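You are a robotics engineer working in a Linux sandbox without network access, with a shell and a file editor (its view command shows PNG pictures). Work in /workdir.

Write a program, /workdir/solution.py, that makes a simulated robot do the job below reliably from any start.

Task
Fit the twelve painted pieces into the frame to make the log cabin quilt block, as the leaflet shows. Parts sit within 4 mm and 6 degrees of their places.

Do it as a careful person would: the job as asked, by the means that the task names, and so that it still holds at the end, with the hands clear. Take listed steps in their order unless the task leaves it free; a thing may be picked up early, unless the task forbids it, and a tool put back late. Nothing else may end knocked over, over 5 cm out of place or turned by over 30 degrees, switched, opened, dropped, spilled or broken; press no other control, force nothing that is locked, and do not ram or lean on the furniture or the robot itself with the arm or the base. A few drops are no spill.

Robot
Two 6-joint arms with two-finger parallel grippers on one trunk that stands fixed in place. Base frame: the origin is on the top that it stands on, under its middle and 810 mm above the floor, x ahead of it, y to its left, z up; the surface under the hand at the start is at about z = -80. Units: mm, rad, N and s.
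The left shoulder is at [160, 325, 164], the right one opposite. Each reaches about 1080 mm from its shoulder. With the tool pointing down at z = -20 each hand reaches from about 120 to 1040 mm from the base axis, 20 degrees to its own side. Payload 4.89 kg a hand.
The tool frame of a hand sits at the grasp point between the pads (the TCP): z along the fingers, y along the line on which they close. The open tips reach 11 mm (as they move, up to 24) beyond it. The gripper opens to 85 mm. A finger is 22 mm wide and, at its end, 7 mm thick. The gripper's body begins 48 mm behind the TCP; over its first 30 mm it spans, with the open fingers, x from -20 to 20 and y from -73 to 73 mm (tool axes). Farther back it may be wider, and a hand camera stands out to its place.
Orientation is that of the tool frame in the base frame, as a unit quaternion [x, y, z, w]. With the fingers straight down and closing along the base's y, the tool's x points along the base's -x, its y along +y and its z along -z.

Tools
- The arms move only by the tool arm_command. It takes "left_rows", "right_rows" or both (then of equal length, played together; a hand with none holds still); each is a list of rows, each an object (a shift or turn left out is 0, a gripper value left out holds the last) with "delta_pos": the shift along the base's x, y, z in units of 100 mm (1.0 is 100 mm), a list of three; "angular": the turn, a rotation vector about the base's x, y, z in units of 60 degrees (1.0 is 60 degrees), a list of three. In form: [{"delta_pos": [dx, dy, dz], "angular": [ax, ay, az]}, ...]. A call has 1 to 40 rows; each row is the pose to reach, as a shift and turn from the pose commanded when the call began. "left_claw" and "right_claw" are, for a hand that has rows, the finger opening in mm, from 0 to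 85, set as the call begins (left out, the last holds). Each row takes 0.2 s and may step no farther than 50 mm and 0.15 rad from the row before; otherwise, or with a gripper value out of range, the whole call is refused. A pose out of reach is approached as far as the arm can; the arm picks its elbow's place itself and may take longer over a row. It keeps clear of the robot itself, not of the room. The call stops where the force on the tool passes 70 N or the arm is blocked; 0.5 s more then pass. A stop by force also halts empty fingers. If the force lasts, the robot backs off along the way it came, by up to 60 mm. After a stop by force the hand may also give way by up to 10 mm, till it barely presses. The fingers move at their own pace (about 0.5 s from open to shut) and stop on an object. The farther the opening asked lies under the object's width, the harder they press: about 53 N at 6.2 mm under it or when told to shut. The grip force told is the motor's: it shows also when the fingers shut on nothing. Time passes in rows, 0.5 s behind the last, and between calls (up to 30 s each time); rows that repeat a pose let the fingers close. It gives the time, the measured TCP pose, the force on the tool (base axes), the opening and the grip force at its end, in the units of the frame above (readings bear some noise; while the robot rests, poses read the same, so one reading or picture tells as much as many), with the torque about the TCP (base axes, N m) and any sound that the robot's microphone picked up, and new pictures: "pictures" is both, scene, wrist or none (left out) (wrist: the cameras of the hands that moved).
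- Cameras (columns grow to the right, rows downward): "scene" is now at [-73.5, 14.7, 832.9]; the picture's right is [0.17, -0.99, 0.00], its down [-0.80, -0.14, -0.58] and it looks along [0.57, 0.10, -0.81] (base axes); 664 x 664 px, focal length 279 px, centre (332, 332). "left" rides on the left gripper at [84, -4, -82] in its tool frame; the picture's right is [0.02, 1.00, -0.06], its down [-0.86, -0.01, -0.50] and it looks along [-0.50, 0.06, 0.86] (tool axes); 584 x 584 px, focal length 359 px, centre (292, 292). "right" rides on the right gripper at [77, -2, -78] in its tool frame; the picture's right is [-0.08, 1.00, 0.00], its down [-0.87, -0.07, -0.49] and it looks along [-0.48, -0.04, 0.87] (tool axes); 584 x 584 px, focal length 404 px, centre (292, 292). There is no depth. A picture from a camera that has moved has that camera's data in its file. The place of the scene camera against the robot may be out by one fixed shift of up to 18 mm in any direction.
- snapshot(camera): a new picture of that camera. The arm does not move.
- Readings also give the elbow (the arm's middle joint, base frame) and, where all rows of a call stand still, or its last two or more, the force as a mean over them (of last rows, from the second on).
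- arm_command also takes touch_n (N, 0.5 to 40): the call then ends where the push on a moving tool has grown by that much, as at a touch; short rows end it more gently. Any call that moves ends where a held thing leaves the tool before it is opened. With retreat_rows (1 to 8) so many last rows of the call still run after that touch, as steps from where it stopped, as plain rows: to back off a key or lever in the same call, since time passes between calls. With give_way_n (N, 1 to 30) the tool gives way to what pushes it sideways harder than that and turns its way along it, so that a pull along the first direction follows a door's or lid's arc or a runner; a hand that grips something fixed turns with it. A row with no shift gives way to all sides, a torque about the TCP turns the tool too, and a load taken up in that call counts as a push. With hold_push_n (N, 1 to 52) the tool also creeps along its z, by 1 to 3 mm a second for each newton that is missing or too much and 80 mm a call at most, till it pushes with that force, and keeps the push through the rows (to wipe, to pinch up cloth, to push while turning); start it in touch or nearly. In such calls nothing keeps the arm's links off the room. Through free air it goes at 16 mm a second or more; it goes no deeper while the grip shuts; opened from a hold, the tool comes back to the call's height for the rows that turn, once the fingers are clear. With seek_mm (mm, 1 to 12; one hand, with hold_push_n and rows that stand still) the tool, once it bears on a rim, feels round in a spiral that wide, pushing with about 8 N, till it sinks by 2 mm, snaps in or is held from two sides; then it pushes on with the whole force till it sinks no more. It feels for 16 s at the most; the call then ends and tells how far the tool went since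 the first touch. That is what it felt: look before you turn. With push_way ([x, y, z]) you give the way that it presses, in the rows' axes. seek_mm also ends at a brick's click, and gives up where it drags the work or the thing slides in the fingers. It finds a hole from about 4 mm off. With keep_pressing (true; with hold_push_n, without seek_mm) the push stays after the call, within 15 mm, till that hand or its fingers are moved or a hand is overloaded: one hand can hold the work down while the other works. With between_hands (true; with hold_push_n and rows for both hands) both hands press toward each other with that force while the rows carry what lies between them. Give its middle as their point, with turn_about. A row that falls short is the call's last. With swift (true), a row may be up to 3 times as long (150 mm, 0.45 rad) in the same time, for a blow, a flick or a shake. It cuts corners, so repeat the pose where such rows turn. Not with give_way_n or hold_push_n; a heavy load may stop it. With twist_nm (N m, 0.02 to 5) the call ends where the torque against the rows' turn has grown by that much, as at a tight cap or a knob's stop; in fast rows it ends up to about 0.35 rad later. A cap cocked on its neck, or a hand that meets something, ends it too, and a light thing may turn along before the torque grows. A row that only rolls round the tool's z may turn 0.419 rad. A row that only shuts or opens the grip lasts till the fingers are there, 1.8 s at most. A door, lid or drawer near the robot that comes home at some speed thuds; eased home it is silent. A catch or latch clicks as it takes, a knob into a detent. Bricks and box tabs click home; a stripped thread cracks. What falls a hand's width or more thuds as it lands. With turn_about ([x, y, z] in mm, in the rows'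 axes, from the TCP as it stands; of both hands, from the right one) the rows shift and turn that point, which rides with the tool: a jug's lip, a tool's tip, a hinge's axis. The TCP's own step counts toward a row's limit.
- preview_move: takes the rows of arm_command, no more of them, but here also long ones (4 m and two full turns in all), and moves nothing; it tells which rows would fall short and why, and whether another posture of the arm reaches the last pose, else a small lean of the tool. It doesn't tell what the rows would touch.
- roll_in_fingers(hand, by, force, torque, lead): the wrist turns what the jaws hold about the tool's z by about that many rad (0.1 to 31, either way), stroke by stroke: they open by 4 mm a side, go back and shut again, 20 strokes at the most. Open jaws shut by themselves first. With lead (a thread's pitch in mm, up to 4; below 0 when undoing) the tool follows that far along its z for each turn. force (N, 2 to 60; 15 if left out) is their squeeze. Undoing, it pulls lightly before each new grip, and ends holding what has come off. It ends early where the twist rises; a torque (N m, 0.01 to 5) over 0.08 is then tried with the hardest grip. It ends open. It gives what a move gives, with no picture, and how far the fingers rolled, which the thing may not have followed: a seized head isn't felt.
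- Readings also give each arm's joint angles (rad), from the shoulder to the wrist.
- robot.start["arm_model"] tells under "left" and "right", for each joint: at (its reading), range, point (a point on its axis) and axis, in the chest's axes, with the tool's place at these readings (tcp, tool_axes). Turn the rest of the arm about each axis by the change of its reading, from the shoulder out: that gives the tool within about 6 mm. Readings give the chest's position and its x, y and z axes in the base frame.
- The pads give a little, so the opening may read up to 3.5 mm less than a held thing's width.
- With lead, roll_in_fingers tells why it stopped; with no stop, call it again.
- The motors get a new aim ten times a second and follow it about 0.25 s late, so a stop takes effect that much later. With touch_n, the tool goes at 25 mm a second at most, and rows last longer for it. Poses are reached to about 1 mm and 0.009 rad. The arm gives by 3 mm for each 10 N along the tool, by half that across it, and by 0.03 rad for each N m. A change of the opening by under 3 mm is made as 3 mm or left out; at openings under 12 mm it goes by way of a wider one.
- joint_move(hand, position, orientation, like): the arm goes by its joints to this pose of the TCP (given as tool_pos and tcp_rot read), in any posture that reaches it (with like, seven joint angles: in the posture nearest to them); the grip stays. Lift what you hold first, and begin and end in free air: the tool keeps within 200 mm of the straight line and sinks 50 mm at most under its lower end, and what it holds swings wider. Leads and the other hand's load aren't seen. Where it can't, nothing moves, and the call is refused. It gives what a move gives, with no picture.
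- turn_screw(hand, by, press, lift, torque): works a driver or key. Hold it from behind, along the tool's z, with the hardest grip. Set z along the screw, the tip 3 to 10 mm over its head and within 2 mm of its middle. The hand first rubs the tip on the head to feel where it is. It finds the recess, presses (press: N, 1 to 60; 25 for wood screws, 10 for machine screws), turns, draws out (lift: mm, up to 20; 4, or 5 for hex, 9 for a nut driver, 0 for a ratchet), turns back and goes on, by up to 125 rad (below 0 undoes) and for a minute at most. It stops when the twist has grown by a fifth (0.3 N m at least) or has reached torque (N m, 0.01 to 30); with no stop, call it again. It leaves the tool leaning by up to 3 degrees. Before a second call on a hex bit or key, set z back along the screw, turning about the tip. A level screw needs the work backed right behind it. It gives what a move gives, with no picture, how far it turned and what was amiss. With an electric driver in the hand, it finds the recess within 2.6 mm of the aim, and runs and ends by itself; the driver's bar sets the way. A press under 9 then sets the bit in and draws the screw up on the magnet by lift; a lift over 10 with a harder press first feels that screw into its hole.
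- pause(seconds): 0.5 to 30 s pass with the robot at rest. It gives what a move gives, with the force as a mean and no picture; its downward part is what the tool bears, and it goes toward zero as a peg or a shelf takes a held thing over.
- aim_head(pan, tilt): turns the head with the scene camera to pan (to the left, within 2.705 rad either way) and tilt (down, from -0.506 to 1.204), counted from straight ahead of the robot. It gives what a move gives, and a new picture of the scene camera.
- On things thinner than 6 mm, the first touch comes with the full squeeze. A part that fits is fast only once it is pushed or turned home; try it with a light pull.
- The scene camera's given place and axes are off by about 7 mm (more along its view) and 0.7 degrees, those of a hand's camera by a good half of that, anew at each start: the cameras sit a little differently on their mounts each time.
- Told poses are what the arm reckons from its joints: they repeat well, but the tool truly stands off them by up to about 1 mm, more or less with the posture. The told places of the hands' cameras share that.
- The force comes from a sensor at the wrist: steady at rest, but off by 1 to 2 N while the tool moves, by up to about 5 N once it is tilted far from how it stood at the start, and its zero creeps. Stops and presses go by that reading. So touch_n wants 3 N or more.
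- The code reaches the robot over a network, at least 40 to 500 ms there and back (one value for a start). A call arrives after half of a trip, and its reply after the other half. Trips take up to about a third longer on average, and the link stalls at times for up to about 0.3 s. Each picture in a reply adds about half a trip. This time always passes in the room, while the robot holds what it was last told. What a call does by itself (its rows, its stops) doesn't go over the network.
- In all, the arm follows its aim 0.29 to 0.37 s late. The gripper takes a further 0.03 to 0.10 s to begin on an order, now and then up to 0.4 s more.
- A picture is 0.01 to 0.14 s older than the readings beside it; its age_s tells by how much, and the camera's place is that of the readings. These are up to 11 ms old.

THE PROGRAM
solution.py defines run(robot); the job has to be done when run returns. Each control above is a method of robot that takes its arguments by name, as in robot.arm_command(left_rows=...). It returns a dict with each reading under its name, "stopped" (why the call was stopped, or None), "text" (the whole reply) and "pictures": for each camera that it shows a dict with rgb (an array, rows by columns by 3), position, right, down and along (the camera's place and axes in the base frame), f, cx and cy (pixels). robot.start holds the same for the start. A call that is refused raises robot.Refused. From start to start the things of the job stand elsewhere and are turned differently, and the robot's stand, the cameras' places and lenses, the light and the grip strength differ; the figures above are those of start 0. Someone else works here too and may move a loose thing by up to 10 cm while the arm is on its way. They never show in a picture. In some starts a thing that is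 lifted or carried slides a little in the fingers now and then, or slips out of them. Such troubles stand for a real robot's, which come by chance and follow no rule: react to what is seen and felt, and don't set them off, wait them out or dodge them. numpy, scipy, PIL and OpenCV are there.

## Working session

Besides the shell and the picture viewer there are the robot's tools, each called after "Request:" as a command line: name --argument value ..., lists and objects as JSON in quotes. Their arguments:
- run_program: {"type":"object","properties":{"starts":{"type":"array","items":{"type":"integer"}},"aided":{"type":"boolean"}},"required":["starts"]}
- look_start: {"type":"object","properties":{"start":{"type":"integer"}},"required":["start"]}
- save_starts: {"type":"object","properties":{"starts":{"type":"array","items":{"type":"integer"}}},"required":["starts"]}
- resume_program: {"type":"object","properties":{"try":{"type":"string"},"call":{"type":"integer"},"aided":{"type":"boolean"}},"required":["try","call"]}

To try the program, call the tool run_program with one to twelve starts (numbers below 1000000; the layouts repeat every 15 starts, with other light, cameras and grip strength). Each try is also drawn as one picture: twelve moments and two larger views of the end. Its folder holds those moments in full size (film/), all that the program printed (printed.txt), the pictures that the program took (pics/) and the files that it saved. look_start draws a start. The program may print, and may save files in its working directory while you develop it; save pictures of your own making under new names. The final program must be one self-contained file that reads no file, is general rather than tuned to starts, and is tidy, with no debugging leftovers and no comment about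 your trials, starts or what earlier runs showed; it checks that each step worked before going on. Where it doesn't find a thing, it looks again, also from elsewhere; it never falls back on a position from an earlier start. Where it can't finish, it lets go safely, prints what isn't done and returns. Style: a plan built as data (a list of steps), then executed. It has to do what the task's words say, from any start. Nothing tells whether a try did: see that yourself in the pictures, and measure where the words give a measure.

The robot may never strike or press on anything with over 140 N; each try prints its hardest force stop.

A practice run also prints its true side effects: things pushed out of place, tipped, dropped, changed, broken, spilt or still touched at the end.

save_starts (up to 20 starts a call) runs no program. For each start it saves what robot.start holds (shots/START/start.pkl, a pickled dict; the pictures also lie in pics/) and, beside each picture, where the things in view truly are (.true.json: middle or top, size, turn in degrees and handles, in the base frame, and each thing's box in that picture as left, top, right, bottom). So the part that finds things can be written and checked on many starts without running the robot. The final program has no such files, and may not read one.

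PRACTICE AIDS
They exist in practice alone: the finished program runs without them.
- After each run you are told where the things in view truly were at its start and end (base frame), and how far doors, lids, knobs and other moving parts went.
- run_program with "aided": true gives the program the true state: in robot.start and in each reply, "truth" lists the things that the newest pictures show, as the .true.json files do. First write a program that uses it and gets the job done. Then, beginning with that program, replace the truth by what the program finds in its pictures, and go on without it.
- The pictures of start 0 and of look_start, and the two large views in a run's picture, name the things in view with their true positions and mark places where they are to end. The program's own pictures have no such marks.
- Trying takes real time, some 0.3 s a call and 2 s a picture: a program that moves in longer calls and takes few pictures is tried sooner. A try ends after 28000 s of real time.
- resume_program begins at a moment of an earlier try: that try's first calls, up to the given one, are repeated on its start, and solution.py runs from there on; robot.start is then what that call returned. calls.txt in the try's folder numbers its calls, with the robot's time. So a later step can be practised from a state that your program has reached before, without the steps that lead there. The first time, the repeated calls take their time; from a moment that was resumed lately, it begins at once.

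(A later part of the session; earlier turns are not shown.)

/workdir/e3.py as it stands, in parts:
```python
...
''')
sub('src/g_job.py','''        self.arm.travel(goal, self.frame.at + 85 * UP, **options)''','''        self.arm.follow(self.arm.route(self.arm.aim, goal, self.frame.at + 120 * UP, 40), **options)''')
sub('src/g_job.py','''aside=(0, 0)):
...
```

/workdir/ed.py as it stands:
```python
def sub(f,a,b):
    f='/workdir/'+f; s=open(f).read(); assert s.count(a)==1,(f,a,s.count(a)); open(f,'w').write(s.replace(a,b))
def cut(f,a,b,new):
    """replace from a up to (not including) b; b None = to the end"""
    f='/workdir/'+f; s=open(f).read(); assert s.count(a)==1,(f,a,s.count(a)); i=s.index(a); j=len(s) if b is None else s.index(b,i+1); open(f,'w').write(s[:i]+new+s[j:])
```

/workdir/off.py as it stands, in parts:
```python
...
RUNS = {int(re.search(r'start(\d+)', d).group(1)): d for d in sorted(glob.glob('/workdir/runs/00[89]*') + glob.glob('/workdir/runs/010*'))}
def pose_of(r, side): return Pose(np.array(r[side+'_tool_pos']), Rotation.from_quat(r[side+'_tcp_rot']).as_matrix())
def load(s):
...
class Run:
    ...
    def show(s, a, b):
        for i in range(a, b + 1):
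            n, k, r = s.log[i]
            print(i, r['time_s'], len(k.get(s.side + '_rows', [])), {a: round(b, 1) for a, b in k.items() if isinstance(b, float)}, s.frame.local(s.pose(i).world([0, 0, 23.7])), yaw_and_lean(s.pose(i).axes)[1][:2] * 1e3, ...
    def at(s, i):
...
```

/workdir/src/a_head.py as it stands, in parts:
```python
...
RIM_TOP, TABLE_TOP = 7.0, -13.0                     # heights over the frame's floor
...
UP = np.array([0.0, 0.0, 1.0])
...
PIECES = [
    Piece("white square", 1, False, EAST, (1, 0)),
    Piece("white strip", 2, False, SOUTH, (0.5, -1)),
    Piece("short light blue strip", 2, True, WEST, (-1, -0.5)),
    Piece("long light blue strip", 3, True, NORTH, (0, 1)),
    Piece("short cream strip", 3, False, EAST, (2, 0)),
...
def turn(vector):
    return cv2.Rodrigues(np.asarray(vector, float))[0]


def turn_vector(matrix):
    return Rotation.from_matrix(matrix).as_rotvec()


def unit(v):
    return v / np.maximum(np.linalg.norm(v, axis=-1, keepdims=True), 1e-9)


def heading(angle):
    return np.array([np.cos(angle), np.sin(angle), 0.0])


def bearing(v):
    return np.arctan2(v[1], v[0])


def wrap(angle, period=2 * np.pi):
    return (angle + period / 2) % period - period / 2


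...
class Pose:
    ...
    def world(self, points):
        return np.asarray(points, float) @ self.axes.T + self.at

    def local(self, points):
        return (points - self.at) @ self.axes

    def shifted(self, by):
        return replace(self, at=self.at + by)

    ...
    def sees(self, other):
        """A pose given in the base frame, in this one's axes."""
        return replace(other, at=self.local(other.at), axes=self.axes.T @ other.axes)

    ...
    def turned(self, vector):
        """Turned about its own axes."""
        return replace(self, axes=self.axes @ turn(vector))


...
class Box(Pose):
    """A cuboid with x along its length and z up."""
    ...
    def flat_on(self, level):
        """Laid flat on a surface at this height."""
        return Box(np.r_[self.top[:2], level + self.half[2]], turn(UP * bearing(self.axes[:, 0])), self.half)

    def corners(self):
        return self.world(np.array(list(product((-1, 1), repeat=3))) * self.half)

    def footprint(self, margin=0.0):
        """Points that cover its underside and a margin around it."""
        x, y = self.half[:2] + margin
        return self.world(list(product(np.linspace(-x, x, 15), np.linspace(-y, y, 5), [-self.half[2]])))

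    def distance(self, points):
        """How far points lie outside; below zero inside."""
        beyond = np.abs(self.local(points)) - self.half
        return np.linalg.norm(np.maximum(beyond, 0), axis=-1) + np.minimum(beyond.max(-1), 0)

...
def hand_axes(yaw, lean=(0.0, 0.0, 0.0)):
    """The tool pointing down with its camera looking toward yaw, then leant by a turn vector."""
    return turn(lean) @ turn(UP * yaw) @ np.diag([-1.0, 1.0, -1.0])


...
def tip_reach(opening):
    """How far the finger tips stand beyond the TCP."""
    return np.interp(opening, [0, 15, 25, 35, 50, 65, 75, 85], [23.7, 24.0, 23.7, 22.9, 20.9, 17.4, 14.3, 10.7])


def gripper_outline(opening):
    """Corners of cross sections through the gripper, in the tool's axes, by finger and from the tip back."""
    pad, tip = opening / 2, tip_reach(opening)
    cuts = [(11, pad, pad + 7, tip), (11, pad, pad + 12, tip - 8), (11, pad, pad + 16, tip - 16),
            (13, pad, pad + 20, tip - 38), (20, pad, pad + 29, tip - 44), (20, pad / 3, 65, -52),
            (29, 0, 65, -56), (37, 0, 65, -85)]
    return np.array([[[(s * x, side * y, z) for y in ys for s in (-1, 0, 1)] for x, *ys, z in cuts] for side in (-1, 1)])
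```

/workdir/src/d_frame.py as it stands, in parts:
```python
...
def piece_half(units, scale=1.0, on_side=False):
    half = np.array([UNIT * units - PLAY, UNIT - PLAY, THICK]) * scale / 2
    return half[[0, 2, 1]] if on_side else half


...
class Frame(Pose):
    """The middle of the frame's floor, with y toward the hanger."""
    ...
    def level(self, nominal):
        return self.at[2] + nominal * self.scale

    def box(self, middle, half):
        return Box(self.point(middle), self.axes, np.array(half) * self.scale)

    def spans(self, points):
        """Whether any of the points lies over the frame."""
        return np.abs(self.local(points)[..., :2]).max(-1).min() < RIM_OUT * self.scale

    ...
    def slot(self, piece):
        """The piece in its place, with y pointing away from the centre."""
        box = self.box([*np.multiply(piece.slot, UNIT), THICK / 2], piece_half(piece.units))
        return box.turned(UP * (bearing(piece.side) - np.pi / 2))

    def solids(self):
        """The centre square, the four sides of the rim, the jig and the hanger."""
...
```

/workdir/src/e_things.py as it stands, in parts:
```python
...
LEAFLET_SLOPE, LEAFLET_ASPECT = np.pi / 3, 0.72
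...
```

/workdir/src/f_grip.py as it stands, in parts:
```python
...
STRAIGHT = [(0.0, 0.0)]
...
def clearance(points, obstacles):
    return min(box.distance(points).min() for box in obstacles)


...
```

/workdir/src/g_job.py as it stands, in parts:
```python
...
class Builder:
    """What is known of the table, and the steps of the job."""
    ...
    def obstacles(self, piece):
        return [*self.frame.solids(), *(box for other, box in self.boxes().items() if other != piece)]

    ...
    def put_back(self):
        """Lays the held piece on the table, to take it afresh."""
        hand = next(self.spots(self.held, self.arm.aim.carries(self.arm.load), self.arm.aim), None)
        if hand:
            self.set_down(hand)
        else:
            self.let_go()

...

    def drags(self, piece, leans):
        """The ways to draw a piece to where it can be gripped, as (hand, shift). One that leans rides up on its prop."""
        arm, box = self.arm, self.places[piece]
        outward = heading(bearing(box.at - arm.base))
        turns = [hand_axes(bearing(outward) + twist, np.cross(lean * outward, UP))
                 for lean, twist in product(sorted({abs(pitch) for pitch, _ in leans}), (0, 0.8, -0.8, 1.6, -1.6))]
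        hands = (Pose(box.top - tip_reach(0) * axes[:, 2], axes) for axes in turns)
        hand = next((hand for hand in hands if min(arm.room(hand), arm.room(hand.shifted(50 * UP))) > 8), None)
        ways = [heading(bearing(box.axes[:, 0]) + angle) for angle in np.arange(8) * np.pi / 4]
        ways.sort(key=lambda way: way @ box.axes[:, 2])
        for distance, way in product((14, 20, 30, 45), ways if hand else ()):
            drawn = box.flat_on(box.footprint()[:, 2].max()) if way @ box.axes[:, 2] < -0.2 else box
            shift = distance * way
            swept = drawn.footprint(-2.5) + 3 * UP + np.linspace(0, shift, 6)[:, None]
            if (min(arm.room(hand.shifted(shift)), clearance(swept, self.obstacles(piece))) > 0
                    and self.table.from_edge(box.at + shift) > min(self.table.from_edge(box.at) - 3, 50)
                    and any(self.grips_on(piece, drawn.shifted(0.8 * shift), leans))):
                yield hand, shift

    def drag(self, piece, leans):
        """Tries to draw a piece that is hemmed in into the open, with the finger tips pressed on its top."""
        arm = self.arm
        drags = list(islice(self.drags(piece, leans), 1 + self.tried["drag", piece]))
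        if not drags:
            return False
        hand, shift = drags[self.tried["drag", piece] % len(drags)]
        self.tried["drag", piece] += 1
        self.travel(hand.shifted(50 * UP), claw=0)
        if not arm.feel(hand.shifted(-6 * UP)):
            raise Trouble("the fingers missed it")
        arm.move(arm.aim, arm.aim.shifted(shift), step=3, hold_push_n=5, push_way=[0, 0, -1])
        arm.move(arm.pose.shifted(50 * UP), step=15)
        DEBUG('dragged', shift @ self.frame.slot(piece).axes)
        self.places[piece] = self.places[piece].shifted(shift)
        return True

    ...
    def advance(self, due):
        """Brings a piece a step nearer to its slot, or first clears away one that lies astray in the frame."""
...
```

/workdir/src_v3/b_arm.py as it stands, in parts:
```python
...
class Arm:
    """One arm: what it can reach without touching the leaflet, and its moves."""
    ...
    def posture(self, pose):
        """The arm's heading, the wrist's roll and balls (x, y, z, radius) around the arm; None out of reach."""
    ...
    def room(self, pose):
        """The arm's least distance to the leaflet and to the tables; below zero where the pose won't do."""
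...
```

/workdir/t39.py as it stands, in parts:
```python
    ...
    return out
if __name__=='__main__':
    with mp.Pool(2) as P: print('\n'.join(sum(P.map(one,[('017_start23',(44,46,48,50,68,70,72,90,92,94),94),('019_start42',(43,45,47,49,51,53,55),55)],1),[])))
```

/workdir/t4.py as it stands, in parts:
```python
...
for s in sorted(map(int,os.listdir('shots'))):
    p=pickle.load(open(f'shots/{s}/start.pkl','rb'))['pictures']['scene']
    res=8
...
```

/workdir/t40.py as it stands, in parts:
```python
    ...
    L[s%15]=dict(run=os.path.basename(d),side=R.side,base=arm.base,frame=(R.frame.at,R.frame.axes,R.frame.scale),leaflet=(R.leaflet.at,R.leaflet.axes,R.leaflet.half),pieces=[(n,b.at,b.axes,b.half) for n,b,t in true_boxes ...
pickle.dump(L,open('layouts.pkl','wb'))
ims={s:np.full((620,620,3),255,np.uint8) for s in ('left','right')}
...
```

View /workdir/v/a.png

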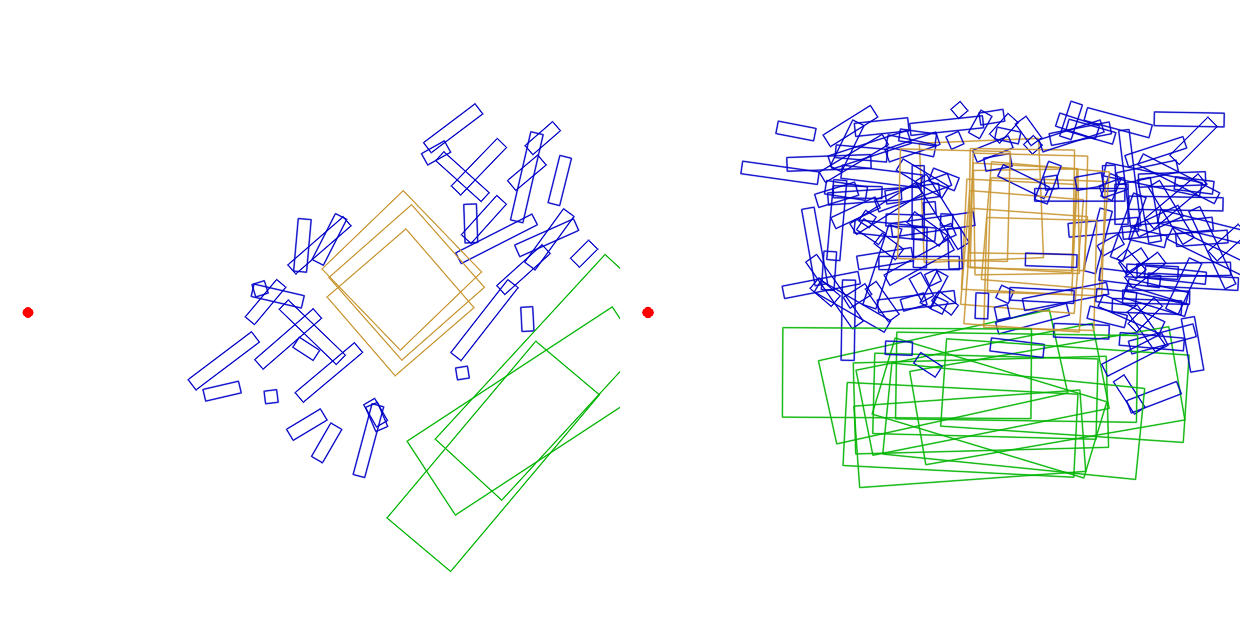

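```bash
cd /workdir && cat > syn.py <<'E'
"""planner test on random layouts, kinematics only: python3 syn.py FROM TO"""
import off
from off import *
import multiprocessing as mp, time, io, contextlib
cv2.setNumThreads(1)
L=pickle.load(open('layouts.pkl','rb'))
START={s:pickle.load(open(f'shots/{s}/start.pkl','rb')) for s in L}
def layout(seed):
    g=np.random.default_rng(seed); s=int(g.choice([*range(15),0,1,14])); l=L[s]
    f=Frame(*l['frame']); f=replace(f.shifted(np.r_[g.uniform(-25,25,2),0]).turned(UP*g.uniform(-.06,.06)),scale=g.uniform(.925,1.07))
    lf=Box(*l['leaflet']); axes=f.axes@turn(UP*g.uniform(-.26,.26))@turn([LEAFLET_SLOPE,0,0])
    lf=Box(Pose(f.world([g.uniform(-80,127),g.uniform(205,262),-8]),axes).world([0,lf.half[1],-lf.half[2]]),axes,lf.half)
    foot=Box(lf.world([0,-lf.half[1],lf.half[2]]),f.axes@turn(UP*bearing(f.sees(lf).axes[:,0])),np.array([lf.half[0],120,50])); foot=foot.shifted(120*foot.axes[:,1])
    P={}; south=g.uniform(170,215)
    for p in PIECES:
        while True:
            h=piece_half(p.units,f.scale,g.random()<.03)
            b=Box(np.r_[f.world([g.uniform(-365,365),g.uniform(-190,300),0])[:2],f.level(TABLE_TOP)+h[2]],turn(UP*g.uniform(0,7)),h)
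            pts=b.footprint()+3*UP
            if 315<np.linalg.norm((b.at-l['base'])[:2])<1065 and clearance(pts,[foot,*P.values(),*f.solids()])>GAP and f.local(pts)[:,1].min()>-south+8 and np.linalg.norm(b.at-f.at)<400: break
        P[p]=b
    return s,l['side'],f,lf,P,south
GAP=12
def one(seed,verbose=False):
    s,side,f,lf,P,south=layout(seed)
    class Rb: start=START[s]; Refused=KeyError
    b=Builder(Rb); arm=b.arm=b.arms[side=='right']; arm.leaflet=lf; b.frame=f; b.places=dict(P); arm.reply=dict(Rb.start)
    arm.aim=Pose(f.at+90*UP,hand_axes(bearing(f.at-arm.base)))
    N=Counter()
    def play(s,poses,claw=None,picture=False,**o):
        if claw is not None: s.reply[side+'_width']=claw; s.reply[side+'_finger_force']=30
        low=min(s.room(p) for p in poses)
        if low<0: N['NEG %s %.0f'%(sys._getframe(2).f_code.co_name,low)]+=1
        ps=[s.aim,*poses]
        if max(np.linalg.norm(a.at-c.at) for a,c in zip(ps,ps[1:]))>50 or max(np.linalg.norm(turn_vector(a.axes.T@c.axes)) for a,c in zip(ps,ps[1:]))>.15: N['REFUSED']+=1
        s.aim=poses[-1]; s.reply[side+'_tool_pos']=s.aim.at; s.reply[side+'_tcp_rot']=Rotation.from_matrix(s.aim.axes).as_quat()
        if 'hold_push_n' in o: N['drag']+=1
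        return not ('touch_n' in o and s.reply[side+'_width']==0)
    Arm.play=play; Arm.view=lambda s:None
    off.fit_box=off.held_piece=off.follow_frame=lambda x,*a:x; off.paint_on=lambda *a:None; off.support=lambda *a:np.ones(4); Builder.note_block=lambda *a:None
    def find(views,frame,tint,leaflet,expected,seated,wanted=None):
        return {p:(x if frame.spans(x.at) else x.flat_on(frame.level(TABLE_TOP)),2) for p,x in expected.items()}
    off.find_pieces=find
    class T:
        def from_edge(s,p): l=f.local(p); return np.minimum(l[...,1]+south,450-np.abs(l[...,0]))
        def is_free(s,p): return s.from_edge(p).min()>15 and (f.local(p)[:,1]<200).all()
    b.table=T()
    t=time.time(); out=io.StringIO(); res='ok'
    with contextlib.redirect_stdout(out):
        for p in PIECES:
            for k in range(5):
                try:
                    if b.held: b.put_back()
                    elif p not in b.seated: b.advance(p)
                except Trouble as e: print(p.name,e,f.local(P[p].at).round(),round(np.linalg.norm((P[p].at-arm.base)[:2])),round(lf.distance(P[p].corners()).min()),'side'*int(P[p].half[2]>P[p].half[1])); b.skew=wrap(b.skew+.5,1.5)
                except Impossible as e: print(e); break
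            if p not in b.seated:
                res='FAIL'
                if verbose: return b,p
                b.places.pop(p,None); b.seated[p]=f.slot(p); b.held=arm.load=None
    return seed,s,res,round(time.time()-t),dict(N),dict(Counter(out.getvalue().splitlines()))
if __name__=='__main__':
    with mp.Pool(2) as Pl:
        n=0
        for r in Pl.imap(one,range(int(sys.argv[1]),int(sys.argv[2]))):
            n+=r[2]=='FAIL'
            if r[4] or r[5] or r[3]>40: print(*r,flush=True)
        print('failed',n)
E
python3 - <<'E'
from off import *
L=pickle.load(open('layouts.pkl','rb'))
for s in sorted(L):
    l=L[s]; f=Frame(*l['frame']); lf=Box(*l['leaflet']); B=[Box(*p[1:]) for p in l['pieces']]
    g=sorted(round(min(o.distance(b.footprint()+3*UP).min() for o in B if np.linalg.norm(o.at-b.at)>5)) for b in B)
    print(s,g[:6],'leaflet',sorted(round(lf.distance(b.corners()).min()) for b in B)[:2],'jig',sorted(round(clearance(b.footprint()+3*UP,f.solids())) for b in B)[:2], 'x',np.array([f.local(b.at) for b in B]).min(0)[:2].round(),np.array([f.local(b.at) for b in B]).max(0)[:2].round())
E
time python3 syn.py 0 40
```

```text
0 [30, 30, 33, 33, 36, 36] leaflet [20, 50] jig [23, 37] x [-391. -175.] [351. 174.]
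1 [15, 16, 25, 25, 31, 33] leaflet [52, 93] jig [11, 14] x [-290. -154.] [322. 174.]
2 [17, 17, 24, 31, 31, 44] leaflet [28, 70] jig [19, 24] x [-383. -145.] [291. 172.]
3 [24, 24, 24, 24, 32, 37] leaflet [67, 89] jig [25, 26] x [-278. -159.] [293. 197.]
4 [16, 16, 24, 24, 31, 38] leaflet [35, 88] jig [6, 19] x [-313. -157.] [371. 122.]
5 [9, 9, 20, 20, 22, 22] leaflet [38, 89] jig [6, 10] x [-233. -170.] [367. 185.]
6 [19, 19, 23, 24, 24, 53] leaflet [46, 71] jig [24, 27] x [-348. -163.] [301. 182.]
7 [13, 13, 19, 19, 22, 22] leaflet [32, 36] jig [4, 16] x [-302. -166.] [318. 285.]
8 [22, 22, 27, 51, 53, 53] leaflet [42, 63] jig [24, 29] x [-292. -167.] [384. 215.]
9 [28, 29, 34, 35, 35, 48] leaflet [38, 60] jig [-1, 21] x [-296. -159.] [340. 174.]
10 [20, 20, 21, 21, 33, 33] leaflet [33, 43] jig [7, 31] x [-249. -165.] [306. 187.]
11 [18, 18, 37, 37, 50, 50] leaflet [36, 40] jig [3, 36] x [-363. -166.] [316. 184.]
12 [21, 21, 30, 30, 32, 32] leaflet [55, 63] jig [-3, 4] x [-320. -169.] [344. 158.]
13 [23, 23, 30, 30, 38, 41] leaflet [19, 53] jig [10, 20] x [-284. -148.] [318. 196.]
14 [30, 30, 35, 35, 43, 43] leaflet [62, 75] jig [7, 9] x [-287. -158.] [347. 169.]
1 8 ok 2 {'NEG feel -1': 2, 'NEG release -1': 2} {}
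6 8 FAIL 4 {} {"white square the fingers can't get at it [-327.  227.   -4.] 1038 167 ": 5}
8 12 FAIL 14 {} {"long navy strip the fingers can't get at it [-308.  189.   -4.] 1021 52 ": 5}
9 7 FAIL 28 {'drag': 1} {"short cream strip the fingers can't get at it [-273.  253.   -4.] 993 129 ": 5}
11 2 ok 2 {'drag': 1} {}
16 9 ok 28 {'drag': 1} {}
18 1 ok 2 {'NEG feel -2': 1, 'NEG release -2': 1} {}
19 10 FAIL 18 {} {"short navy strip the fingers can't get at it [-250.  276.   -4.] 937 49 ": 5}
21 5 FAIL 6 {} {"short blue strip the fingers can't get at it [-323.  185.   -4.] 1024 94 ": 5}
22 13 FAIL 20 {} {"long cream strip the fingers can't get at it [-241.  291.   -4.] 789 56 ": 5}
24 6 ok 12 {'drag': 1, 'NEG travel -1': 1} {}
26 0 FAIL 8 {'NEG travel -1': 1} {"short cream strip the fingers can't get at it [-206.  283.   -1.] 1010 13 side": 5}
32 0 ok 2 {'NEG feel -4': 1, 'NEG release -4': 1} {}
34 1 ok 2 {'NEG release -1': 1} {}
35 1 FAIL 157 {} {"short navy strip the fingers can't get at it [-264.  240.   -4.] 1047 30 ": 5}
failed 8
real	4m14.940s
user	5m58.054s
sys	0m0.198s
```

```bash
cd /workdir && cat > t41.py <<'E'
from syn import *
for seed in map(int,sys.argv[1:]):
    r=one(seed,True)
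    if len(r)>2: print(r); continue
    b,p=r; arm=b.arm; box=b.places[p]; outward=heading(bearing(box.at-arm.base)); f=b.frame
    print(seed,p.name,'axis',np.degrees(wrap(bearing(box.axes[:,0])-bearing(outward),np.pi)).round(),'leaflet local',arm.leaflet.local(box.at).round(),arm.leaflet.half.round())
    best=[]
    for out,side,tw in product(np.arange(0,1.25,.17),np.arange(-.8,.81,.2),np.arange(-3,3.2,.8)):
        axes=hand_axes(bearing(outward)+tw,np.cross(out*outward+side*np.cross(UP,outward),UP)); h=Pose(box.top-tip_reach(0)*axes[:,2],axes)
        if arm.posture(h): best.append((min(arm.room(h),arm.room(h.shifted(50*UP))),out,side,tw))
    best=np.array(best); print('  n',len(best),'best',best[best[:,0].argmax()] if len(best) else None)
    ok=best[best[:,0]>8] if len(best) else []
    if len(ok): print('  least lean',ok[np.hypot(ok[:,1],ok[:,2]).argmin()], 'no side', (np.abs(ok[:,2])<.01).sum())
E
time python3 t41.py 6 8 9 19 21 22 26
```

```text
6 white square axis 13.0 leaflet local [-386. -130.   79.] [206. 148. 103.]
  n 209 best [-13.66   0.68  -0.4   -3.  ]
8 long navy strip axis 62.0 leaflet local [-316. -176.  155.] [210. 151. 105.]
  n 287 best [46.63  0.51 -0.4  -3.  ]
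  least lean [18.01  0.51 -0.2  -3.  ] no side 0
9 short cream strip axis 68.0 leaflet local [-364. -104.   37.] [201. 145. 100.]
  n 389 best [12.86  0.51 -0.8  -3.  ]
  least lean [12.86  0.51 -0.8  -3.  ] no side 0
19 short navy strip axis 54.0 leaflet local [-325. -115.   44.] [219. 158. 110.]
  n 491 best [14.92  0.17 -0.8   0.2 ]
  least lean [14.92  0.17 -0.8   0.2 ] no side 0
21 short blue strip axis 78.0 leaflet local [-327. -115.   55.] [203. 146. 102.]
  n 272 best [-23.92   0.51  -0.4   -3.  ]
22 long cream strip axis -37.0 leaflet local [-316.  -98.   10.] [226. 163. 113.]
  n 560 best [ 4.7  0.  -0.8 -0.6]
26 short cream strip axis 2.0 leaflet local [-255. -108.   43.] [210. 151. 105.]
  n 289 best [27.66  0.51 -0.8   1.  ]
  least lean [17.55  0.51 -0.4  -2.2 ] no side 0
real	1m11.273s
user	1m10.698s
sys	0m0.158s
```

```bash
cd /workdir && python3 - <<'E'
from ed import *
cut('src/g_job.py','    def drags(self','            drawn = box.flat_on','''    def drags(self, piece, leans):
        """The ways to draw a piece to where it can be gripped, as (hand, shift). One that leans rides up on its prop."""
        arm, box = self.arm, self.places[piece]
        hand = finger_tips_on(box, arm, self.obstacles(piece))
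        ways = [heading(bearing(box.axes[:, 0]) + angle) for angle in np.arange(8) * np.pi / 4]
        ways.sort(key=lambda way: way @ (box.axes[:, 2] + 0.01 * unit(box.at - self.frame.at)))
        for distance, way in product((14, 20, 30, 45) if leans == STRAIGHT else (20, 45, 75, 110), ways if hand else ()):
''')
open('/workdir/src/f_grip.py','a').write('''

def finger_tips_on(box, arm, obstacles):
    """The most upright pose in which the shut fingers can press on the middle of a box; None if there is none."""
    slants = np.arange(-0.8, 0.81, 0.16)
    ways = product(slants, slants, (0, 0.8, -0.8, 1.6, -1.6, 2.4, -2.4))
    for x, y, twist in sorted(ways, key=lambda way: np.hypot(*way[:2]) + 0.03 * abs(way[2])):
        axes = hand_axes(bearing(box.at - arm.base) + twist, (x, y, 0))
        hand = Pose(box.top - tip_reach(0) * axes[:, 2], axes)
        if min(arm.room(hand), arm.room(hand.shifted(50 * UP))) > 8:
            if clearance(hand.world(gripper_outline(0)[:, 2:]), [box, *obstacles]) > 1:
                return hand
    return None
''')
sub('syn.py',"g.uniform(-190,300)","g.uniform(-190,YMAX)")
sub('syn.py',"GAP=12\n","GAP=12; YMAX=float(os.environ.get('YMAX',300))\n")
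sub('syn.py',"""        if low<0: N['NEG %s %.0f'%(sys._getframe(2).f_code.co_name,low)]+=1""","""        if low<0: N['NEG %s %.2f'%('<'.join(sys._getframe(i).f_code.co_name for i in (2,3,4)),low)]+=1""")
E
time timeout 570 python3 syn.py 0 35
```

```text
1 8 ok 3 {'NEG move<feel<insert -1.00': 2, 'NEG set_claw<release<insert -1.00': 1, 'NEG move<release<insert -1.00': 1, 'drag': 1} {}
2 0 ok 3 {'drag': 2} {}
4 13 ok 4 {'drag': 1} {}
5 12 ok 4 {'drag': 4} {}
6 8 FAIL 6 {'drag': 1} {"white square the fingers can't get at it [-327.  227.   -4.] 1038 167 ": 5}
8 12 ok 6 {'drag': 1} {}
9 7 ok 13 {'drag': 2} {}
10 13 ok 3 {'drag': 1} {}
11 2 ok 2 {'drag': 2} {}
12 11 ok 5 {'drag': 3} {}
13 1 ok 3 {'drag': 1} {}
14 2 ok 3 {'drag': 2} {}
15 1 ok 3 {'drag': 2} {}
16 9 ok 13 {'drag': 4} {}
17 13 ok 3 {'drag': 1} {}
18 1 ok 3 {'NEG move<feel<set_down -1.65': 1, 'NEG set_claw<release<set_down -1.65': 1, 'drag': 1, 'NEG follow<travel<pick -1.00': 1} {}
19 10 ok 23 {'drag': 2} {}
21 5 FAIL 8 {'drag': 1} {"short blue strip the fingers can't get at it [-323.  185.   -4.] 1024 94 ": 5}
22 13 ok 13 {'drag': 2} {}
24 6 ok 5 {'drag': 2, 'NEG follow<travel<pick -1.00': 1} {}
25 9 ok 2 {'drag': 1} {}
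26 0 ok 7 {'drag': 1, 'NEG follow<travel<pick -1.00': 1} {}
27 0 ok 2 {'drag': 2} {}
29 1 ok 3 {'drag': 1} {}
32 0 ok 3 {'drag': 1, 'NEG move<feel<set_down -3.51': 1, 'NEG set_claw<release<set_down -3.51': 1} {}
34 1 ok 3 {'NEG move<release<set_down -1.00': 1, 'drag': 1, 'NEG follow<travel<pick -1.00': 1} {}
failed 2
real	1m25.272s
user	2m47.781s
sys	0m0.199s
```

```bash
cd /workdir && ls && cat mk.sh && wc -l src/*.py && cat src/a_head.py src/b_arm.py
```

```text
collect.py
dbg.sh
dev_tail.py
e1.py
e2.py
e3.py
ed.py
fits.pkl
layouts.pkl
lib0.py
mk.sh
mont.py
off.py
pics
plotl.py
pv.py
reg.py
runs
shots
solution.py
src
src_v1
src_v2
src_v3
start0
summ.py
syn.py
t1.py
t10.py
t11.py
t12.py
t13.py
t14.py
t15.py
t16.py
t17.py
t18.py
t19.py
t2.py
t20.py
t21.py
t22.py
t23.py
t3.py
t30.py
t31.py
t32.py
t33.py
t34.py
t35.py
t36.py
t37.py
t38.py
t39.py
t4.py
t40.py
t41.py
t5.py
t6.py
t7.py
t8.py
t9.py
truth.py
v
#!/bin/bash
cd /workdir; for f in src/*.py; do cat $f; echo; echo; done | head -n -2 > solution.py
if [ "$1" = final ]; then sed -i '/^ *DEBUG(/d' solution.py; else cat dev_tail.py >> solution.py; fi
python3 -c "import solution" && wc -l solution.py
  196 src/a_head.py
  161 src/b_arm.py
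  157 src/c_view.py
  174 src/d_frame.py
  332 src/e_things.py
   61 src/f_grip.py
  487 src/g_job.py
 1568 total
"""Fits the twelve painted pieces into the frame to make the log cabin block.

One hand finds the frame, calibrates its camera on it and surveys the pieces. Round by round, as the
leaflet shows, it takes each piece by its top edge, slides it against the growing block and sets it down.
Lengths are in mm and angles in rad. Sizes of the kit are nominal and are multiplied by the measured scale.
"""
from collections import Counter
from contextlib import suppress
from dataclasses import dataclass, replace
from itertools import islice, product

import cv2
import numpy as np
from scipy import ndimage
from scipy.spatial import ConvexHull
from scipy.spatial.transform import Rotation

UNIT, PLAY, THICK, BEVEL = 24.0, 0.5, 18.0, 0.3
RIM_IN, RIM_OUT, JIG_OUT = 84.6, 102.0, 115.0       # half widths
RIM_TOP, TABLE_TOP = 7.0, -13.0                     # heights over the frame's floor
FINGER = 22.0                                       # a finger's width
ROUGH_TOP = -45.0                                   # about where the centre square's top is, before it is measured
HIGH = 270.0                                        # a TCP height that clears everything on the table

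UP = np.array([0.0, 0.0, 1.0])
EAST, SOUTH, WEST, NORTH = (1, 0), (0, -1), (-1, 0), (0, 1)     # in the frame, with its hanger to the north


@dataclass(frozen=True)
class Piece:
    name: str
    units: int      # its length
    blue: bool
    side: tuple     # the side of the block that it is laid against
    slot: tuple     # its middle, in units from the centre square


PIECES = [
    Piece("white square", 1, False, EAST, (1, 0)),
    Piece("white strip", 2, False, SOUTH, (0.5, -1)),
    Piece("short light blue strip", 2, True, WEST, (-1, -0.5)),
    Piece("long light blue strip", 3, True, NORTH, (0, 1)),
    Piece("short cream strip", 3, False, EAST, (2, 0)),
    Piece("long cream strip", 4, False, SOUTH, (0.5, -2)),
    Piece("short blue strip", 4, True, WEST, (-2, -0.5)),
    Piece("long blue strip", 5, True, NORTH, (0, 2)),
    Piece("short grey strip", 5, False, EAST, (3, 0)),
    Piece("long grey strip", 6, False, SOUTH, (0.5, -3)),
    Piece("short navy strip", 6, True, WEST, (-3, -0.5)),
    Piece("long navy strip", 7, True, NORTH, (0, 3)),
]


class Trouble(Exception):
    """Something did not work, and may be tried again."""


class Impossible(Exception):
    """The job can't be finished."""


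# ---------------------------------------------------------------- geometry

def turn(vector):
    return cv2.Rodrigues(np.asarray(vector, float))[0]


def turn_vector(matrix):
    return Rotation.from_matrix(matrix).as_rotvec()


def unit(v):
    return v / np.maximum(np.linalg.norm(v, axis=-1, keepdims=True), 1e-9)


def heading(angle):
    return np.array([np.cos(angle), np.sin(angle), 0.0])


def bearing(v):
    return np.arctan2(v[1], v[0])


def wrap(angle, period=2 * np.pi):
    return (angle + period / 2) % period - period / 2


def swing(a, b):
    """The shortest turn, as a vector, that takes direction a to direction b."""
    axis = np.cross(a, b)
    return unit(axis) * np.arctan2(np.linalg.norm(axis), a @ b)


@dataclass(frozen=True)
class Pose:
    at: np.ndarray
    axes: np.ndarray

    def world(self, points):
        return np.asarray(points, float) @ self.axes.T + self.at

    def local(self, points):
        return (points - self.at) @ self.axes

    def shifted(self, by):
        return replace(self, at=self.at + by)

    def carries(self, other):
        """A pose given in this one's axes, in the base frame."""
        return replace(other, at=self.world(other.at), axes=self.axes @ other.axes)

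    def sees(self, other):
        """A pose given in the base frame, in this one's axes."""
        return replace(other, at=self.local(other.at), axes=self.axes.T @ other.axes)

    def holder(self, load):
        """Where the tool stands when a load, given in the tool's axes, is in this pose."""
        axes = self.axes @ load.axes.T
        return Pose(self.at - axes @ load.at, axes)

    def turned(self, vector):
        """Turned about its own axes."""
        return replace(self, axes=self.axes @ turn(vector))


@dataclass(frozen=True)
class Box(Pose):
    """A cuboid with x along its length and z up."""
    half: np.ndarray

    @property
    def top(self):
        return self.world([0, 0, self.half[2]])

    @property
    def tilt(self):
        return np.arccos(min(1.0, self.axes[2, 2]))

    def flat_on(self, level):
        """Laid flat on a surface at this height."""
        return Box(np.r_[self.top[:2], level + self.half[2]], turn(UP * bearing(self.axes[:, 0])), self.half)

    def corners(self):
        return self.world(np.array(list(product((-1, 1), repeat=3))) * self.half)

    def footprint(self, margin=0.0):
        """Points that cover its underside and a margin around it."""
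        x, y = self.half[:2] + margin
        return self.world(list(product(np.linspace(-x, x, 15), np.linspace(-y, y, 5), [-self.half[2]])))

    def distance(self, points):
        """How far points lie outside; below zero inside."""
        beyond = np.abs(self.local(points)) - self.half
        return np.linalg.norm(np.maximum(beyond, 0), axis=-1) + np.minimum(beyond.max(-1), 0)

    def headroom(self, points):
        """How far the lowest of those points that are over it or close beside it stands above it."""
        heights = self.corners()[:, 2]
        levels = np.linspace(heights.min(), heights.max(), 4)[:, None, None] * UP
        close = self.distance(points * [1, 1, 0] + levels).min(0) < 15
        return points[close, 2].min(initial=np.inf) - heights.max()

    def hides(self, eye, points):
        """Which of the points the box hides from the eye."""
        start = self.local(points)
        ray = self.local(eye) - start + 1e-9
        a, b = (-self.half - start) / ray, (self.half - start) / ray
        return np.maximum(np.minimum(a, b).max(-1), 0) < np.maximum(a, b).min(-1)


def between(a, b, share):
    return Pose(a.at + share * (b.at - a.at), turn(share * turn_vector(b.axes @ a.axes.T)) @ a.axes)


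def hand_axes(yaw, lean=(0.0, 0.0, 0.0)):
    """The tool pointing down with its camera looking toward yaw, then leant by a turn vector."""
    return turn(lean) @ turn(UP * yaw) @ np.diag([-1.0, 1.0, -1.0])


def yaw_and_lean(axes):
    lean = swing(-UP, axes[:, 2])
    return bearing(turn(-lean) @ -axes[:, 0]), lean


def tip_reach(opening):
    """How far the finger tips stand beyond the TCP."""
    return np.interp(opening, [0, 15, 25, 35, 50, 65, 75, 85], [23.7, 24.0, 23.7, 22.9, 20.9, 17.4, 14.3, 10.7])


def gripper_outline(opening):
    """Corners of cross sections through the gripper, in the tool's axes, by finger and from the tip back."""
    pad, tip = opening / 2, tip_reach(opening)
    cuts = [(11, pad, pad + 7, tip), (11, pad, pad + 12, tip - 8), (11, pad, pad + 16, tip - 16),
            (13, pad, pad + 20, tip - 38), (20, pad, pad + 29, tip - 44), (20, pad / 3, 65, -52),
            (29, 0, 65, -56), (37, 0, 65, -85)]
    return np.array([[[(s * x, side * y, z) for y in ys for s in (-1, 0, 1)] for x, *ys, z in cuts] for side in (-1, 1)])
# ---------------------------------------------------------------- the arm

class Arm:
    """One arm: what it can reach without touching the leaflet, and its moves."""

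    def __init__(self, robot, side):
        self.robot, self.side, self.reply = robot, side, robot.start
        model = robot.start["arm_model"][side]
        joints, across = np.array(model["point"]), np.array(model["axis"][1])
        self.base = joints[0] + robot.start["chest position"]
        self.links = [np.linalg.norm(np.cross(joints[i + 1] - joints[i], across)) for i in (2, 3)]
        self.links.append(abs((joints[6] - joints[5]) @ model["axis"][5]))
        self.offsets = [(joints[i] - joints[0]) @ across for i in (1, 4, 5)]
        self.hand_length = abs((model["tcp"] - joints[5]) @ model["axis"][6])
        self.aim = self.pose
        self.mount = np.zeros(8)    # the camera's shift and turn against its given place, and the hand's tilt
        self.leaflet = None
        self.load = None            # the held piece's box, in the tool's axes

    def reading(self, name):
        return self.reply[f"{self.side}_{name}"]

    @property
    def pose(self):
        return Pose(np.array(self.reading("tool_pos")), Rotation.from_quat(self.reading("tcp_rot")).as_matrix())

    @property
    def holds(self):
        return self.reading("finger_force") > 8 and self.reading("width") > 10

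    def posture(self, pose):
        """The arm's heading, the wrist's roll and balls (x, y, z, radius) around the arm; None out of reach."""
        upper, fore, wrist = self.links
        tool = pose.axes[:, 2]
        hub = pose.at - self.hand_length * tool
        radius = np.linalg.norm((hub - self.base)[:2])
        if radius < 230:
            return None
        swivel = bearing(hub - self.base) - np.arcsin(self.offsets[2] / radius)
        ahead, across = heading(swivel), heading(swivel + np.pi / 2)
        link = unit(np.cross(tool, across))
        knuckle = hub - wrist * link - self.offsets[2] * across
        span = np.linalg.norm(knuckle - self.base)
        roll = np.arctan2(np.cross(link, pose.axes[:, 0]) @ tool, -link @ pose.axes[:, 0])
        if not 170 < span < upper + fore - 4 or abs(roll) > 2.97:
            return None
        rise = np.arctan2((knuckle - self.base)[2], (knuckle - self.base) @ ahead)
        rise += np.arccos((upper ** 2 + span ** 2 - fore ** 2) / (2 * upper * span))
        elbow = self.base + upper * (np.cos(rise) * ahead + np.sin(rise) * UP)
        rods = [(self.base + self.offsets[0] * across, elbow + self.offsets[0] * across, 62, 8),
                (elbow, elbow + self.offsets[0] * across, 68, 3),
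                (elbow + self.offsets[1] * across, knuckle + self.offsets[1] * across, 46, 12),
                (knuckle - 0.15 * self.offsets[2] * across, knuckle + self.offsets[2] * across, 50, 5),
                (hub - (wrist + 25) * link, hub, 50, 4),
                (hub - 25 * tool, pose.world([0, 0, -90]), 46, 6),
                (pose.world([0, -48, -55]), pose.world([0, 48, -55]), 27, 4),
                (pose.world([0, -22, -5]), pose.world([0, 22, -5]), 18, 3),
                (pose.world([50, 0, -105]), pose.world([88, 0, -92]), 34, 2)]
        balls = np.vstack([np.linspace([*a, size], [*b, size], n) for a, b, size, n in rods])
        return swivel, roll, balls

    def room(self, pose):
        """The arm's least distance to the leaflet and to the tables; below zero where the pose won't do."""
        posture = self.posture(pose)
        if posture is None:
            return -1.0
        centres, sizes = posture[2][:, :3], posture[2][:, 3]
        ground = np.where(np.linalg.norm((centres - self.base)[:, :2], axis=1) < 260, 0.0, ROUGH_TOP - 10)
        room = 3 * np.delete(centres[:, 2] - sizes - ground, np.s_[-9:-2]).min()
        if self.leaflet is not None:
            room = min(room, (self.leaflet.distance(centres) - sizes).min())
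            if self.load is not None:
                room = min(room, self.leaflet.distance(pose.carries(self.load).corners()).min() + 8)
        return room

    def line(self, start, goal, step=40.0):
        """Poses from start to goal, easing in and out, rolling the way that the wrist allows."""
        (yaw, lean), (end_yaw, end_lean) = yaw_and_lean(start.axes), yaw_and_lean(goal.axes)
        a, b = self.posture(start), self.posture(goal)
        rolled = b[0] + b[1] - a[0] - a[1] if a and b else 0.0
        by = rolled + wrap(end_yaw - yaw - rolled)
        count = max(np.linalg.norm(goal.at - start.at) / step, (abs(by) + np.linalg.norm(end_lean - lean)) / 0.14)
        paces = [0.4] + [1.0] * int(count + 0.2) + [0.4] if count > 0.4 else [1.0]
        return [Pose(start.at + t * (goal.at - start.at), hand_axes(yaw + t * by, lean + t * (end_lean - lean)))
                for t in np.cumsum(paces) / sum(paces)]

    def play(self, poses, claw=None, picture=False, **options):
        """Runs through the poses and settles. Tells whether the arm got to the end unstopped."""
        poses = poses + poses[-1:]
        if claw is not None:
            options[f"{self.side}_claw"] = float(claw)
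        while poses:
            count = 40
            if any(np.linalg.norm(turn_vector(p.axes @ self.aim.axes.T)) > 2.9 for p in poses[:40]):
                count = 20
            batch, poses = poses[:count], poses[count:]
            options[f"{self.side}_rows"] = [
                {"delta_pos": ((p.at - self.aim.at) / 100).tolist(),
                 "angular": (turn_vector(p.axes @ self.aim.axes.T) / (np.pi / 3)).tolist()} for p in batch]
            self.reply = self.robot.arm_command(pictures="wrist" if picture and not poses else "none", **options)
            self.aim = self.stopped_at([self.aim, *batch]) if self.reply["stopped"] else batch[-1]
            astray = np.linalg.norm(self.pose.at - self.aim.at) > 6
            self.aim = between(self.aim, self.pose, 1.0 if astray else 0.15)
            if self.load is not None and not self.holds:
                raise Trouble("it slipped out of the fingers")
            if astray or self.reply["stopped"]:
                return False
        return True

    def stopped_at(self, path):
        """After a touch, the commanded pose is the one on the path nearest to the tool."""
        if "the measured one" in self.reply["stopped"]:
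            return self.pose
        at = self.pose.at
        steps = [(a, b, b.at - a.at) for a, b in zip(path, path[1:])]
        nearest = [between(a, b, np.clip((at - a.at) @ way / max(way @ way, 1e-9), 0, 1)) for a, b, way in steps]
        return min(nearest, key=lambda pose: np.linalg.norm(pose.at - at))

    def move(self, *goals, step=40.0, **options):
        poses = [self.aim]
        for goal in goals:
            poses += self.line(poses[-1], goal, step)
        return self.play(poses[1:], **options)

    def feel(self, *goals, step=3.0, force=4.0):
        """Moves slowly until the hand touches something. Tells whether it did."""
        return not self.move(*goals, step=step, touch_n=force)

    def set_claw(self, opening, **options):
        self.play([self.aim] * 3, claw=opening, **options)

    def route(self, start, goal, hub, step):
        """Poses through free air: straight if that is clear, else by way of the hub, where the hand may turn."""
        upright = [hand_axes(yaw_and_lean(pose.axes)[0]) for pose in (start, goal)]
        ways = [[]]
        for at in (hub, hub + 55 * UP, hub + 155 * UP):
            ways += [[Pose(at, goal.axes)], [Pose(at, start.axes)], [Pose(at, axes) for axes in upright],
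                     [Pose(at, hand_axes(bearing(hub - self.base)))]]
        wanted = min(self.room(start), self.room(goal), 23.0) - 3
        best, most = None, -np.inf
        for way in ways:
            stops = [start, *way, goal]
            poses = [pose for a, b in zip(stops, stops[1:]) for pose in self.line(a, b, step)]
            room = min(self.room(pose) for pose in poses)
            if room > most:
                best, most = poses, room
            if room >= max(wanted, 0):
                break
        if most < min(wanted, 0):
            raise Trouble("there is no clear way for the arm")
        return best

    def follow(self, poses, **options):
        if not self.play(poses, **options):
            raise Trouble(f"the arm was held up ({self.reply['stopped']})")

    def view(self):
        """The hand camera's picture of this moment."""
        if self.side not in self.reply["pictures"]:
            self.play([self.aim], picture=True)
        return View(self.reply["pictures"][self.side], self.mount, self.pose, self.reading("width"))
```

```bash
cd /workdir && cat src/f_grip.py
```

```text
# ---------------------------------------------------------------- grips

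GRIP_DEPTH = 4.3        # the fingers hold only so much of a piece, which lets it sink below the rim beside its neighbours
SQUEEZE = 4.2           # they close to this much under its width: a firm hold, with little to fling a piece that slips
HOLDS = [(5.0, 10.0), (2.5, 7.5), (2.0, GRIP_DEPTH)]        # room beside the pads, and the depth of other grips
STRAIGHT = [(0.0, 0.0)]
LEANING = list(product(np.radians(np.arange(-60, 61, 10)), np.radians([0, -8, 8, -14, 14, -20, 20])))   # pitch, roll


@dataclass(frozen=True)
class Grip:
    hand: Pose
    width: float        # of the piece between the pads
    opening: float
    square: bool        # straight from above and across a piece that lies flat, so that it can go into the frame


def clearance(points, obstacles):
    return min(box.distance(points).min() for box in obstacles)


def grips(box, arm, obstacles, leans):
    """The grips on a box that the arm can reach with the fingers clear, the best first."""
    scale, on_side = min(box.half[1:]) * 2 / THICK, box.half[2] > box.half[1]
    obstacles = [other for other in obstacles if other.distance(box.at) < 250]
    options = []
    for quarter in range(4):
        length, width = 2 * np.roll(box.half[:2], quarter)
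        base = box.turned(UP * quarter * np.pi / 2)
        twist = abs(wrap(bearing(base.axes[:, 0]) - bearing(box.at - arm.base)))
        alongs = [along for along in np.arange(-80, 81, 8.0) if abs(along) < length / 2 - 7 and width < 78]
        across = not on_side and box.tilt < 0.001 and width < 1.1 * UNIT * scale
        for along, (pitch, roll), (margin, depth) in product(alongs, leans, HOLDS):
            square = across and not pitch and not roll and abs(along) < 0.2 * length + 3
            cost = (abs(along) + 2 * max(length / 2 + along - 80, 0)) / 40 + 0.05 * twist - depth / 6
            depth = scale * (GRIP_DEPTH if square else min(depth, 6) if on_side else depth)
            options.append((cost + 2 * abs(pitch) + 8 * abs(roll) + 3 * (not square),
                            base, width, along, pitch, roll, margin, depth, square))
    for _, base, width, along, pitch, roll, margin, depth, square in sorted(options, key=lambda option: option[0]):
        axes = turn([roll, 0, 0]) @ turn([0, pitch, 0]) @ hand_axes(0)
        opening = min(width + 2 * margin + 8 * abs(roll), 85)
        tips = gripper_outline(opening)[:, :2] - [0, 0, tip_reach(width)]
        deepest = 2 * box.half[2] - 2 + (tips @ axes.T)[..., 2].min()
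        tip = np.array([along, -np.tan(roll) * 3, box.half[2] - min(depth, deepest)])
        hand = base.carries(Pose(tip - axes[:, 2] * tip_reach(width), axes))
        if arm.posture(hand) and clearance(hand.world(gripper_outline(opening)), obstacles) > margin / 2 - 0.5:
            if all(arm.room(hand.shifted(way)) > 8 for way in (0, -40 * hand.axes[:, 2], 60 * UP)):
                yield Grip(hand, width, opening, square)


def finger_tips_on(box, arm, obstacles):
    """The most upright pose in which the shut fingers can press on the middle of a box; None if there is none."""
    slants = np.arange(-0.8, 0.81, 0.16)
    ways = product(slants, slants, (0, 0.8, -0.8, 1.6, -1.6, 2.4, -2.4))
    for x, y, twist in sorted(ways, key=lambda way: np.hypot(*way[:2]) + 0.03 * abs(way[2])):
        axes = hand_axes(bearing(box.at - arm.base) + twist, (x, y, 0))
        hand = Pose(box.top - tip_reach(0) * axes[:, 2], axes)
        if min(arm.room(hand), arm.room(hand.shifted(50 * UP))) > 8:
            if clearance(hand.world(gripper_outline(0)[:, 2:]), [box, *obstacles]) > 1:
                return hand
    return None
```

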